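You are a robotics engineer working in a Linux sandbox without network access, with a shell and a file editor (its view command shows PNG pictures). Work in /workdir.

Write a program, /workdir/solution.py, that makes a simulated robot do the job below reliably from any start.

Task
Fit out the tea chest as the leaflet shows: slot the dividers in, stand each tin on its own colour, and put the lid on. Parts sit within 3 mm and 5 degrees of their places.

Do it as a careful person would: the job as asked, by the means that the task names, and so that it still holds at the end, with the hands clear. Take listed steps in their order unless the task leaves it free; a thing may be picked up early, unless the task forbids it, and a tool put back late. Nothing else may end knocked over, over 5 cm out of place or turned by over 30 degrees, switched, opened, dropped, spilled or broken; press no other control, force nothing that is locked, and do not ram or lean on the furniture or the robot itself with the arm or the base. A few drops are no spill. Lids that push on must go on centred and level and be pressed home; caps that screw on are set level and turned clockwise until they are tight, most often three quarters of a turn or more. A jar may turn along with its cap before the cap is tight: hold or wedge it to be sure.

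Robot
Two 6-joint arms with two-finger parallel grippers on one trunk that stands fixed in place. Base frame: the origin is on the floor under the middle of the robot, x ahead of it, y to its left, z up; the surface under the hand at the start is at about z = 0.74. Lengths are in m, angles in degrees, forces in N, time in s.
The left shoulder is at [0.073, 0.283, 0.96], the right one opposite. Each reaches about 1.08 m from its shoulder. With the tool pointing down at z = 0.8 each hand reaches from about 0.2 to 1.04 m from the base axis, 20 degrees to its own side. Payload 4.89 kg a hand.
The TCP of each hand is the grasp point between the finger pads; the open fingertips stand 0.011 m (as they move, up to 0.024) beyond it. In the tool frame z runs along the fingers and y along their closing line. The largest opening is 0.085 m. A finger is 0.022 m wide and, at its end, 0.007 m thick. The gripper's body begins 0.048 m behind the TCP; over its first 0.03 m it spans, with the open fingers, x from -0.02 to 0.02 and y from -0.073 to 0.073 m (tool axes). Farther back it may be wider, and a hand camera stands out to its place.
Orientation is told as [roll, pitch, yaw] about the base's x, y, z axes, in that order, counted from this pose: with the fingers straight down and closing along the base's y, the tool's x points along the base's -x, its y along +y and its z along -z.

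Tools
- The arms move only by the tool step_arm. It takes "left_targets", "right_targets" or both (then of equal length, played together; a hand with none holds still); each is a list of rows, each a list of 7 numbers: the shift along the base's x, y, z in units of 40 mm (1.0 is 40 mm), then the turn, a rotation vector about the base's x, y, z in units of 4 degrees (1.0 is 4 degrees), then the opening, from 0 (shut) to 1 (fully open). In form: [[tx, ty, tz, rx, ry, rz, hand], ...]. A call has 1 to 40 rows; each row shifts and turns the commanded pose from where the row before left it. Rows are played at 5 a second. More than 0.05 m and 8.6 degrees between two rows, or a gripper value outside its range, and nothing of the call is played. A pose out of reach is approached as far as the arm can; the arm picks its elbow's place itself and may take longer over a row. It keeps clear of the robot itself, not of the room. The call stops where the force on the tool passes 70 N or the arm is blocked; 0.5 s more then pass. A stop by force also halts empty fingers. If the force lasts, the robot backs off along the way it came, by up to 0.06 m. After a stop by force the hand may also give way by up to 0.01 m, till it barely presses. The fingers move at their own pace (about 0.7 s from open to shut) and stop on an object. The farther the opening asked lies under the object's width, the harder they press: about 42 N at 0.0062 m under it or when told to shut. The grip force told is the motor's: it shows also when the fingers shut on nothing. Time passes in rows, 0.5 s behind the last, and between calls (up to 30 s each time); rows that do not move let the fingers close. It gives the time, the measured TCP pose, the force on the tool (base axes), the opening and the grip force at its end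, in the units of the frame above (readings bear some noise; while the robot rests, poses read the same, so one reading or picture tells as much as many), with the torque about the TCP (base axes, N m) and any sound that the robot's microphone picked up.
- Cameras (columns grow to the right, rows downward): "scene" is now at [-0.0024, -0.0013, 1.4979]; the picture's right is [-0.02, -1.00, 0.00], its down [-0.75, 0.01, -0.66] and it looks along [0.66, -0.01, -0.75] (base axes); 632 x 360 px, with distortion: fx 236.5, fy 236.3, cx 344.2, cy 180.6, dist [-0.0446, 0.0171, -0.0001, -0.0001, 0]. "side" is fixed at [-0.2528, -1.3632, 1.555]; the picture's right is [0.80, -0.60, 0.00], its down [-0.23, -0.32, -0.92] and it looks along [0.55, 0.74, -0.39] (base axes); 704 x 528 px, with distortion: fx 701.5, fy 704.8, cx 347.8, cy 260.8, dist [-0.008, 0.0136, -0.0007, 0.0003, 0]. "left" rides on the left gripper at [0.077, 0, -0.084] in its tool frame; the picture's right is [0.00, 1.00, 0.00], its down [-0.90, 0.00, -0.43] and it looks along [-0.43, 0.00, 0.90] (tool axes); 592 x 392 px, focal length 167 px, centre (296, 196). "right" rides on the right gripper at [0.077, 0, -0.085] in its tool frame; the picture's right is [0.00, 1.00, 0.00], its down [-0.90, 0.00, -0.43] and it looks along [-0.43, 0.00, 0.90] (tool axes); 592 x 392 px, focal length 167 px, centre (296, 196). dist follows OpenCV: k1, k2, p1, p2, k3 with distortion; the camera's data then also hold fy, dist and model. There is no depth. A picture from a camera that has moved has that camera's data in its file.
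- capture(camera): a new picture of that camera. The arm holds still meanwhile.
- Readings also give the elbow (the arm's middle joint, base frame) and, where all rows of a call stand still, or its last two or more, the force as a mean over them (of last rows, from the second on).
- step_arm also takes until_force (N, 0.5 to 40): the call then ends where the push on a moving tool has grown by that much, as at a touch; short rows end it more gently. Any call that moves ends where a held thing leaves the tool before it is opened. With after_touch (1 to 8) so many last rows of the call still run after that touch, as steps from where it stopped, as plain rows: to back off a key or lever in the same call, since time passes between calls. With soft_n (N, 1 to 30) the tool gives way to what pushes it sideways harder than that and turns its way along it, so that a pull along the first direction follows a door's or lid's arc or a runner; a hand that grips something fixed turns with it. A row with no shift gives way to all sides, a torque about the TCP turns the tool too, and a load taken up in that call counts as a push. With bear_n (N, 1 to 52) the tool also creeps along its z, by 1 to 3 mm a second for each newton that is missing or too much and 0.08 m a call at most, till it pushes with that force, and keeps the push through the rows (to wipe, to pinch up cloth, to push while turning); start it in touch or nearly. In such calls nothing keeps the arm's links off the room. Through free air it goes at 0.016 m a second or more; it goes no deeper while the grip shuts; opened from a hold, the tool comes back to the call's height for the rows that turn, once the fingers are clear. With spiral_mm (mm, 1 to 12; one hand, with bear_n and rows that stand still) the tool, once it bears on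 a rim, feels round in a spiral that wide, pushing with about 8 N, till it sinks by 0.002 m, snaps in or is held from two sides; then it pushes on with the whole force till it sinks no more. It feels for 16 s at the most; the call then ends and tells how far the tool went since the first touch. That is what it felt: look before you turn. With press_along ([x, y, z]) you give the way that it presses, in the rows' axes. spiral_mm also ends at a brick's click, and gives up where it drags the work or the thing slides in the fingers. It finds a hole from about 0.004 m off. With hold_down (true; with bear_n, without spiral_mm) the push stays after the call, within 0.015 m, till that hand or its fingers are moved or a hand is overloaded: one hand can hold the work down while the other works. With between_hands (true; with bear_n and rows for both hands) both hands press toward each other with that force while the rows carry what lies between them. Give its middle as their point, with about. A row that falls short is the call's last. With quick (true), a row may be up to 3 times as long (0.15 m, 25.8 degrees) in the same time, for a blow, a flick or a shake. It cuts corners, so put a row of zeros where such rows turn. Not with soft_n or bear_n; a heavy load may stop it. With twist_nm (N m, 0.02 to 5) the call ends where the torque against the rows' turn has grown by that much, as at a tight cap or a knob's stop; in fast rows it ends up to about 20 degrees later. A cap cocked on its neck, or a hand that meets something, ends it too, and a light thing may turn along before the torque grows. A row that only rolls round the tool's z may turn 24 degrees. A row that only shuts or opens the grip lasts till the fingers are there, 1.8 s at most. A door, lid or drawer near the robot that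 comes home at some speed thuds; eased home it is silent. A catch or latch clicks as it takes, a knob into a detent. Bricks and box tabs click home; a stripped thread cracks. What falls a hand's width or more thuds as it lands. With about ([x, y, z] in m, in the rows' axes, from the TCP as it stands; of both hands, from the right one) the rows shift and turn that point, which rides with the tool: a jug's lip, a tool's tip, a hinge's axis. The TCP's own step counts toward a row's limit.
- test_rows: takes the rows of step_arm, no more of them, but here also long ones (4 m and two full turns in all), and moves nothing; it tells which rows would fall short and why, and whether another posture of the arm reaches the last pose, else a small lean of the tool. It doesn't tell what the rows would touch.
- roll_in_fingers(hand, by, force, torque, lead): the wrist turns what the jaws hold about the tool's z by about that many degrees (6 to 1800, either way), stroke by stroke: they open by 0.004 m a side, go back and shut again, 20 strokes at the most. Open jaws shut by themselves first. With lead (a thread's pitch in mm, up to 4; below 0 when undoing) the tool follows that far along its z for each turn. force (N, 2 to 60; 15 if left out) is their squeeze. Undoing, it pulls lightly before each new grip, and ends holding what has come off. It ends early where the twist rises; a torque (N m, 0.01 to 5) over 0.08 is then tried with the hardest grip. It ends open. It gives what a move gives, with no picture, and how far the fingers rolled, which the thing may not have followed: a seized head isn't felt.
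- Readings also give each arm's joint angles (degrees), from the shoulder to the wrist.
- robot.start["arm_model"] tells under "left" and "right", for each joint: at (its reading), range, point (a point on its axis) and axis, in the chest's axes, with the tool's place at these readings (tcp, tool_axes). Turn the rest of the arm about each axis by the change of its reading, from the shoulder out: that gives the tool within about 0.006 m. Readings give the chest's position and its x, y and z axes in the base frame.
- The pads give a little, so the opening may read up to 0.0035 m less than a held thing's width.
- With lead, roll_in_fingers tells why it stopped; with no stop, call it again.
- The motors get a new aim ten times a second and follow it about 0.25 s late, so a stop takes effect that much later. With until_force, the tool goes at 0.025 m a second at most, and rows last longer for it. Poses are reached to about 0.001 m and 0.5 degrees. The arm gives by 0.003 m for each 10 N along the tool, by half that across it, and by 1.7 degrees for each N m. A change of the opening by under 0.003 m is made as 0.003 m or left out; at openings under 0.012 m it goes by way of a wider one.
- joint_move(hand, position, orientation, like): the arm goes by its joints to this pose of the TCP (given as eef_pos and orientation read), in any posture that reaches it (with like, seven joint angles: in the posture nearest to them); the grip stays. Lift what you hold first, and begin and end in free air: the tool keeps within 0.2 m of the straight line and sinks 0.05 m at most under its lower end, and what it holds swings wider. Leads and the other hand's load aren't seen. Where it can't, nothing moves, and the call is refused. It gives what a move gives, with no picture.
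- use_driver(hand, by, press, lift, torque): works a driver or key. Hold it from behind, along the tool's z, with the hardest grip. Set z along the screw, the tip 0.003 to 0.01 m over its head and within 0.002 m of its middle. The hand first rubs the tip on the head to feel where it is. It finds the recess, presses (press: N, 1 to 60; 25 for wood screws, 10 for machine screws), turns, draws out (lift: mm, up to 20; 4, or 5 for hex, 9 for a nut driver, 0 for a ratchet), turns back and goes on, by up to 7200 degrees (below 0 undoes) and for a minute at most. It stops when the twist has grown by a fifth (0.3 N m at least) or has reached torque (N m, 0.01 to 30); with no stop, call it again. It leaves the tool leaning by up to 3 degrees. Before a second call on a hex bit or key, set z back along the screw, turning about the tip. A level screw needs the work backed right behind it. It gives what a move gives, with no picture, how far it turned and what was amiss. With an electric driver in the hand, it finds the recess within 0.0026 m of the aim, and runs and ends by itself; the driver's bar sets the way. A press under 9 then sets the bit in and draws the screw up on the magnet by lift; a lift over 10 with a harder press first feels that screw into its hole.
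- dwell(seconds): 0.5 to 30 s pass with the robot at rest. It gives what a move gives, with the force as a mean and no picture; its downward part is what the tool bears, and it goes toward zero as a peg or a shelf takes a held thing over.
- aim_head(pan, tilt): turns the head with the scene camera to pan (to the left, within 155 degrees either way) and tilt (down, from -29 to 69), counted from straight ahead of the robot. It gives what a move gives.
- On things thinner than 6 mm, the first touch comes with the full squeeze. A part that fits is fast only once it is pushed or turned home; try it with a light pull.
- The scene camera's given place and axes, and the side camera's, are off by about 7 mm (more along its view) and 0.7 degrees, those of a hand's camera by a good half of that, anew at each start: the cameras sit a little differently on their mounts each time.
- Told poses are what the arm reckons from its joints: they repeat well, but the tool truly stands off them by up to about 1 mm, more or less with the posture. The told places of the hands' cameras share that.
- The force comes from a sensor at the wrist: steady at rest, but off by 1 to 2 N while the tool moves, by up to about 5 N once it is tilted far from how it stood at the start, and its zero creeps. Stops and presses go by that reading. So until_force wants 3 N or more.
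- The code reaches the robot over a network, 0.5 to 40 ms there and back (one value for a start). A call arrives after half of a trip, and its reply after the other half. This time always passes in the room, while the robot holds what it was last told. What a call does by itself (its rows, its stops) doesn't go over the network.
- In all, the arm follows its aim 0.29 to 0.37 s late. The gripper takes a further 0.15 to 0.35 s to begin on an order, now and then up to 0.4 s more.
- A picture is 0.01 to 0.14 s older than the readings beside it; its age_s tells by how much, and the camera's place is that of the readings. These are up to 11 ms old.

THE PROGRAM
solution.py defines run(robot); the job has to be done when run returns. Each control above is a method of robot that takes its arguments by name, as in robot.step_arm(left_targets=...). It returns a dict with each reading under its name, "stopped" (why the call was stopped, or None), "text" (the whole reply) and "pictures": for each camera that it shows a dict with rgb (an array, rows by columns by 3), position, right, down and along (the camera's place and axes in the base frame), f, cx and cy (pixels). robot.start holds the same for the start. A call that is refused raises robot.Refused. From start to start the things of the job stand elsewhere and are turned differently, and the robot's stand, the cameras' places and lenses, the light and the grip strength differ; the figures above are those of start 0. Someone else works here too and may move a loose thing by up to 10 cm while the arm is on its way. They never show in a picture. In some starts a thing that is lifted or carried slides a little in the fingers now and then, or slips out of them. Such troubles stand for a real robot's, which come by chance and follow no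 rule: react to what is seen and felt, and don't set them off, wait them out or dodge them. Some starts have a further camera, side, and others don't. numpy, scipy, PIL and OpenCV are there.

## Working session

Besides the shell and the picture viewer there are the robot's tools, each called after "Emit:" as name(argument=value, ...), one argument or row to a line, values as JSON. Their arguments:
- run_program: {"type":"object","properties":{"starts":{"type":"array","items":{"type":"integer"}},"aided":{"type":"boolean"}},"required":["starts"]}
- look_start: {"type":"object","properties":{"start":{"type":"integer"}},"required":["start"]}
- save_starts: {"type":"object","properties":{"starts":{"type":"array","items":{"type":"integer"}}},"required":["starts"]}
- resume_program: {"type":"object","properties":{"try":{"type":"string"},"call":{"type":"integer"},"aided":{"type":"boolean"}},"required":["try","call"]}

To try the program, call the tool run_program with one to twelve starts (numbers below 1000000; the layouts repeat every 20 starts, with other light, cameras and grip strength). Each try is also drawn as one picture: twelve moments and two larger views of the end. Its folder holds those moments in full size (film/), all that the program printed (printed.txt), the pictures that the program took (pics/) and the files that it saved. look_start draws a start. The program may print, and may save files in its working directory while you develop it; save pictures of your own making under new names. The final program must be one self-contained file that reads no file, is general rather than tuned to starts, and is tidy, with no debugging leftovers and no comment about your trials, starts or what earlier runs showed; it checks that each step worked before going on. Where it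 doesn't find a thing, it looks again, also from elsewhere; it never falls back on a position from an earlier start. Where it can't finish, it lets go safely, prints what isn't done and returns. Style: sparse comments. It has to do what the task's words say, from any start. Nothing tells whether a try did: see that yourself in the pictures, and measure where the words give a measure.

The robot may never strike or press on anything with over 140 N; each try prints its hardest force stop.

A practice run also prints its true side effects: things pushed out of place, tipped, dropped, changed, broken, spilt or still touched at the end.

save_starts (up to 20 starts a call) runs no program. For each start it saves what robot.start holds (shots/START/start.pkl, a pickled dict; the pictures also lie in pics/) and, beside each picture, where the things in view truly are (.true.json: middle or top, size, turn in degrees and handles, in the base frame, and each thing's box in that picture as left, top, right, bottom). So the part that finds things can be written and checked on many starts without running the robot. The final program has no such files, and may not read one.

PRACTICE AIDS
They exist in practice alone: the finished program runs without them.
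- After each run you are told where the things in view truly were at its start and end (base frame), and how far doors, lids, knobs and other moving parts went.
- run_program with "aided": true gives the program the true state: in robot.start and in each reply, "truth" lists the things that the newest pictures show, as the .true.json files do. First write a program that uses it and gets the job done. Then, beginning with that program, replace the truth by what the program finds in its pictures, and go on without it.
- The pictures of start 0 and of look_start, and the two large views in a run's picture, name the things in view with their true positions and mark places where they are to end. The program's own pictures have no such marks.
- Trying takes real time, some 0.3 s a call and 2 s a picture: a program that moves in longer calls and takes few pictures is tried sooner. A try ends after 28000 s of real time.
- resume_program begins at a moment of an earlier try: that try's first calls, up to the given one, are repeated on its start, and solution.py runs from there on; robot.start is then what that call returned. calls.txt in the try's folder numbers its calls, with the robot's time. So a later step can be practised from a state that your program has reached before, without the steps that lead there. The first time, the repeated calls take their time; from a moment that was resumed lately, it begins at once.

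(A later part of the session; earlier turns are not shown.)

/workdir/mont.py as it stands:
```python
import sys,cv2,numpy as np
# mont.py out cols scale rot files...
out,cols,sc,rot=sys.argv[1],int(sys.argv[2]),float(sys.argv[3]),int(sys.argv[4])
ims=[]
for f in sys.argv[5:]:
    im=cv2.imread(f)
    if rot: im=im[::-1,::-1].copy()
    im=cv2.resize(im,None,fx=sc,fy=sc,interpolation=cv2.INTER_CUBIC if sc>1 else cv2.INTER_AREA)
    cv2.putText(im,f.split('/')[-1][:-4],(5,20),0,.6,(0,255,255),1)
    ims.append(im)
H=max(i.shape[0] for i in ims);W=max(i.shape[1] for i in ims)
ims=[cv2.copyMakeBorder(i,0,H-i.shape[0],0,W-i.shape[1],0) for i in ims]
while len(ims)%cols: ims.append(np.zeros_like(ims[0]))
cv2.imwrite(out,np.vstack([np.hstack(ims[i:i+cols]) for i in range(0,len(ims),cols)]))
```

View /workdir/v/a.png

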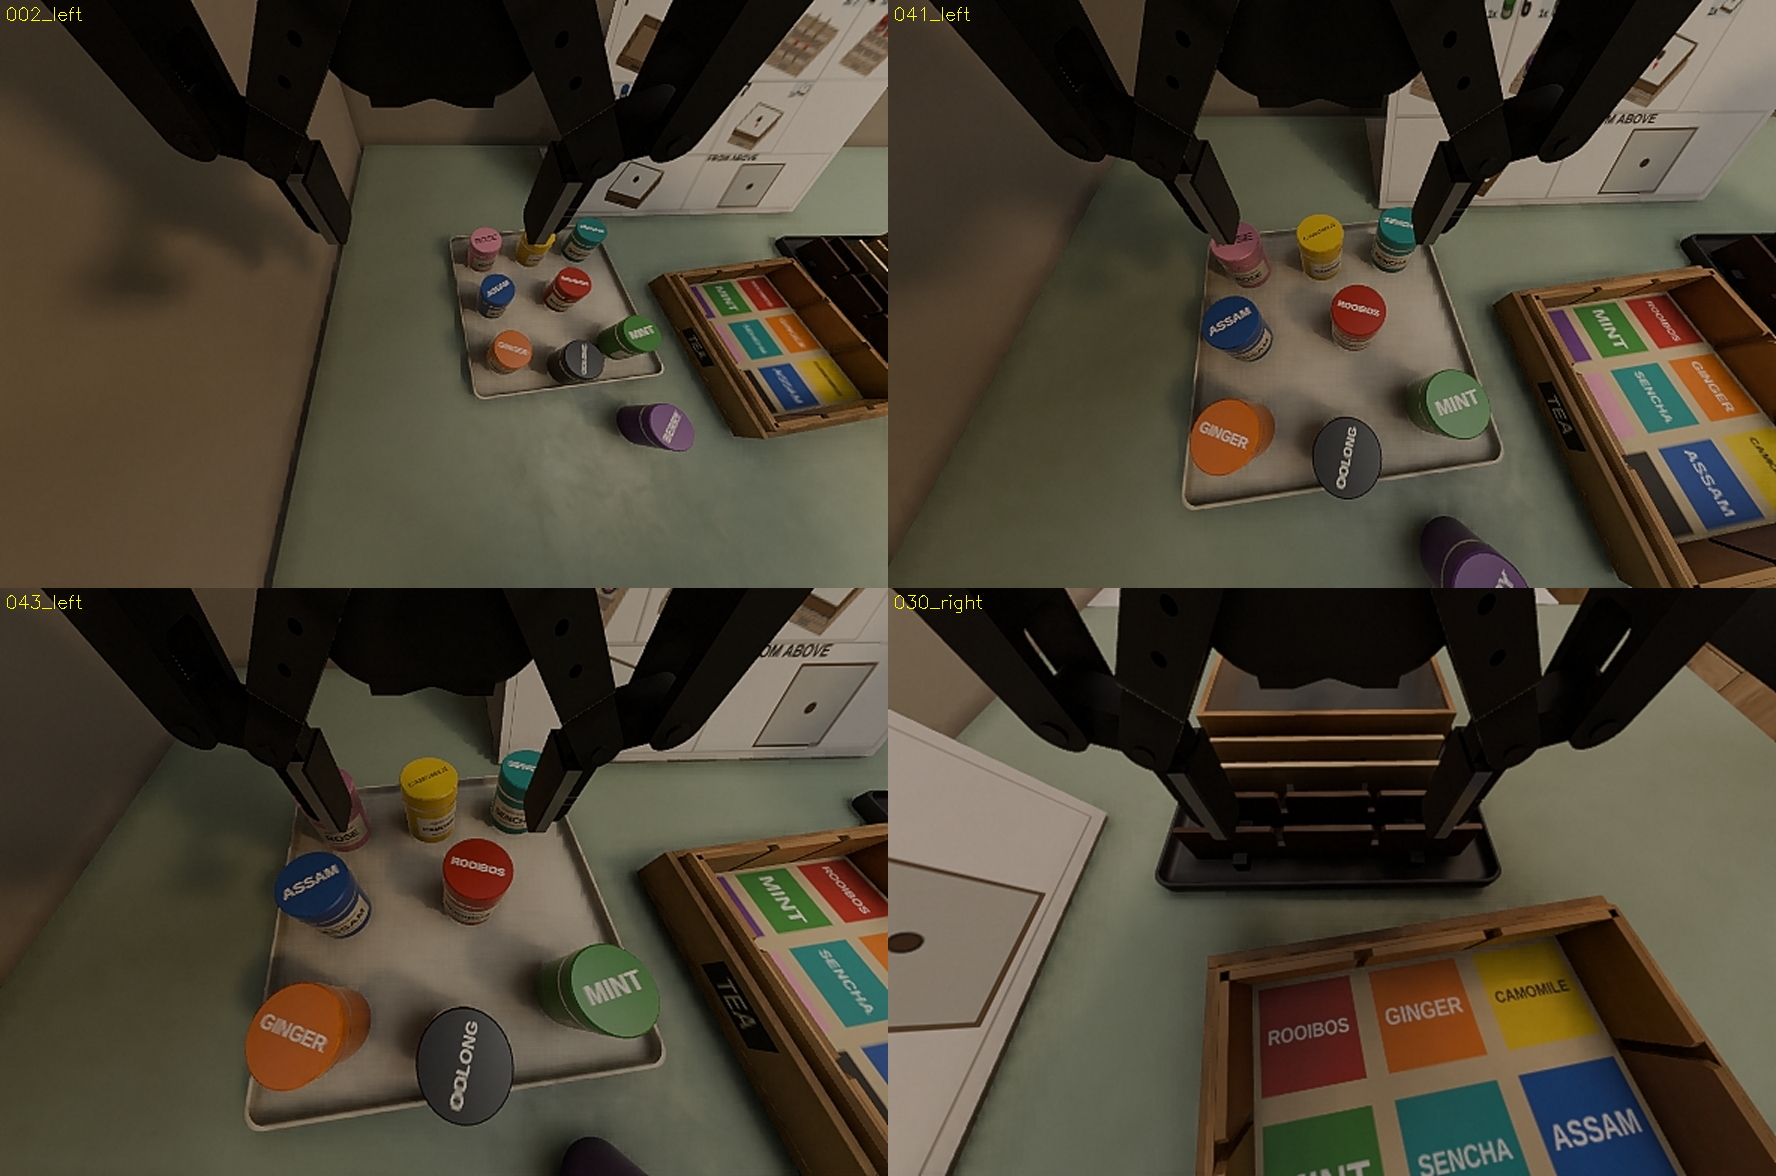

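```bash
cd /workdir && grep -v "^   [0-9]" runs/004_start1/printed.txt | head -60; ls runs/004_start1/pics/*.png | xargs -n1 basename | tr '\n' ' '; grep -h "stopped" runs/00[4-7]*/printed.txt | head -3
```

```text
[3 9s] calib view [  0.6523   0.084    0.7424 -89.9222] 0.9522 0.9796
[5 13s] calib view [  0.6521   0.0851   0.7425 -89.9365] 0.915 0.9917
[7 16s] calib view [  0.6528   0.084    0.7423 -89.9559] 0.9489 0.9958
[9 19s] calib view [  0.6511   0.0832   0.7424 -89.9157] 0.9569 0.9835
[11 23s] calib view [  0.6515   0.0839   0.7426 -89.9415] 0.9606 0.9644
[11 23s] mount [ 0.0013 -0.0031  0.0017  0.3356  0.1928  0.3585] [  0.6513   0.0844   0.7399 -89.6673] 0.9867 [0.9345 0.9681 0.9966]
[19 38s] calib view [  0.6436   0.0838   0.7597 -90.0389] 0.9512 0.9918
[21 41s] calib view [  0.647    0.077    0.7603 -90.0584] 0.9184 0.9698
[23 44s] calib view [  0.6492   0.0837   0.7606 -89.9881] 0.9448 0.9746
[25 48s] calib view [  0.6487   0.0895   0.7598 -90.0329] 0.9483 0.983
[27 51s] calib view [  0.6368   0.0842   0.7558 -90.1341] 0.918 1.0
[27 51s] mount [-0.002  -0.0021  0.0206 -0.1194 -0.4213  0.3206] [  0.6502   0.083    0.7403 -89.5906] 0.9612 [1.2475 1.2959 1.4086]
[30 59s] lid [   0.6557   -0.3015    0.7443 -100.5   ] 0.7952 (array([   0.6561,   -0.3016,    0.7443, -100.1165]), np.float64(0.9110169491525424))
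[30 59s] rack [ 0.6822 -0.156   0.7443 -9.    ] 0.9439
[32 65s] divider coarse [ 0.6882 -0.129   0.7443 -9.    ] 0.9293
[34 68s] divider fine [  0.6882  -0.1279   0.7443 -10.1748] 0.7416 (array([  0.688 ,  -0.1278,   0.7433, -10.2   ]), np.float64(0.797752808988764))
[44 80s] held [ 0.0004 -0.0002 -0.0362]
[48 86s] in hand [ 0.0003 -0.0015 -0.0362] -0.0784 0.4286 (array([  0.678 ,   0.0795,   0.7995, -89.6601]), np.float64(0.4838709677419355))
[48 86s] chest [  0.6505   0.0828   0.7403 -89.6378] 1.0
[54 93s] short of home 0.0333
[60 99s] divider coarse [ 0.6672 -0.0975  0.7443 -9.    ] 0.7845
[62 102s] divider fine [  0.6684  -0.0956   0.7443 -10.1049] 0.6854 (array([  0.6693,  -0.096 ,   0.7489, -10.0955]), np.float64(0.7752808988764045))
[72 114s] held [ 0.0009  0.     -0.0363]
[76 120s] in hand [ 0.0031 -0.002  -0.0363] -0.2701 0.3429 (array([  0.6196,   0.0746,   0.8033, -89.8409]), np.float64(0.5555555555555556))
[76 120s] chest [  0.6502   0.0834   0.7403 -89.6195] 0.8586
[82 130s] short of home 0.0129
[88 136s] divider coarse [  0.6747  -0.1545   0.7443 -10.5   ] 0.9292
[90 139s] divider fine [  0.6744  -0.1539   0.7443 -10.1493] 0.8723 (array([  0.669 ,  -0.1531,   0.7526, -10.1453]), np.float64(0.8817204301075269))
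[96 146s] held [-0.0002 -0.0001 -0.0363]
[100 151s] in hand [ 0.0003  0.001  -0.0363] 0.3708 0.5758 (array([0.6556, 0.0533, 0.805 , 0.4557]), np.float64(0.7419354838709677))
[100 151s] chest [  0.6503   0.0832   0.7403 -89.5846] 0.8878
[106 162s] short of home -0.0014
[112 167s] divider coarse [  0.6747  -0.183    0.7443 -10.5   ] 0.9338
[114 170s] divider fine [  0.6776  -0.1829   0.7443 -10.1242] 0.9787 (array([  0.6775,  -0.1829,   0.7436, -10.1242]), np.float64(0.9787234042553191))
Traceback (most recent call last):
  File "solution.py", line 677, in run
    try: _run(_Spy(robot))
         ~~~~^^^^^^^^^^^^^
  File "solution.py", line 639, in run
    Job(robot).run()
    ~~~~~~~~~~~~~~^^
  File "solution.py", line 635, in run
    self.divider(slot)
    ~~~~~~~~~~~~^^^^^^
  File "solution.py", line 587, in divider
    arm.settle(grasp)
    ~~~~~~~~~~^^^^^^^
  File "solution.py", line 516, in settle
    self.move(pose, stride=0.01, rest=2)
    ~~~~~~~~~^^^^^^^^^^^^^^^^^^^^^^^^^^^
  File "solution.py", line 510, in move
    raise Trouble(f"the {self.side} arm was stopped: {stopped}")
<run_path>.Trouble: the right arm was stopped: stopped in row 4 (right hand): the force on the tool passed its limit at 86 N (the readings are from after the stop); the commanded pose is now the measured one

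END
000_left.png 000_right.png 000_scene.png 000_side.png 004_left.png 007_left.png 009_left.png 012_left.png 014_left.png 018_left.png 020_left.png 024_right.png 027_right.png 029_right.png 032_right.png 034_right.png 038_right.png 041_right.png 043_right.png 055_right.png 058_right.png 060_right.png 065_left.png 069_right.png 072_right.png 075_right.png 077_right.png 089_right.png 092_right.png 094_right.png 099_left.png 103_right.png 106_right.png 108_right.png 111_right.png 117_right.png 120_right.png 122_right.png 126_left.png 130_right.png 133_right.png 136_right.png 138_right.png    53 r 12r [0.6811, 0.0833, 0.8183] [0.0, -0.2, -89.5] w 0.0041 20.5 F [-0.1, 0.0, 0.0] [-0.02, 0.06, 0.04] stopped in row 8 (right hand): the force on the tool changed by as much as was asked; the commanded pose now lies on the row's line, as far along as the tool got
   54 r 15r [0.6809, 0.0834, 0.8178] [0.0, -0.3, -89.5] w 0.0041 20.4 F [0.0, 0.3, 0.3] [-0.06, 0.07, 0.06] stopped in row 3 (right hand): the force on the tool changed by as much as was asked; the commanded pose now lies on the row's line, as far along as the tool got
   82 r 15r [0.6225, 0.0863, 0.7975] [0.1, -0.3, -89.3] w 0.0041 21.0 F [0.2, -0.6, 1.0] [0.13, 0.01, 0.01] stopped in row 10 (right hand): the force on the tool changed by as much as was asked; the commanded pose now lies on the row's line, as far along as the tool got
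```

```bash
cd /workdir && P=runs/004_start1/pics; python3 mont.py v/a.png 3 1.1 1 $P/038_right.png $P/041_right.png $P/043_right.png $P/055_right.png $P/060_right.png $P/075_right.png $P/077_right.png $P/108_right.png $P/111_right.png
```

```text
(no output)
```

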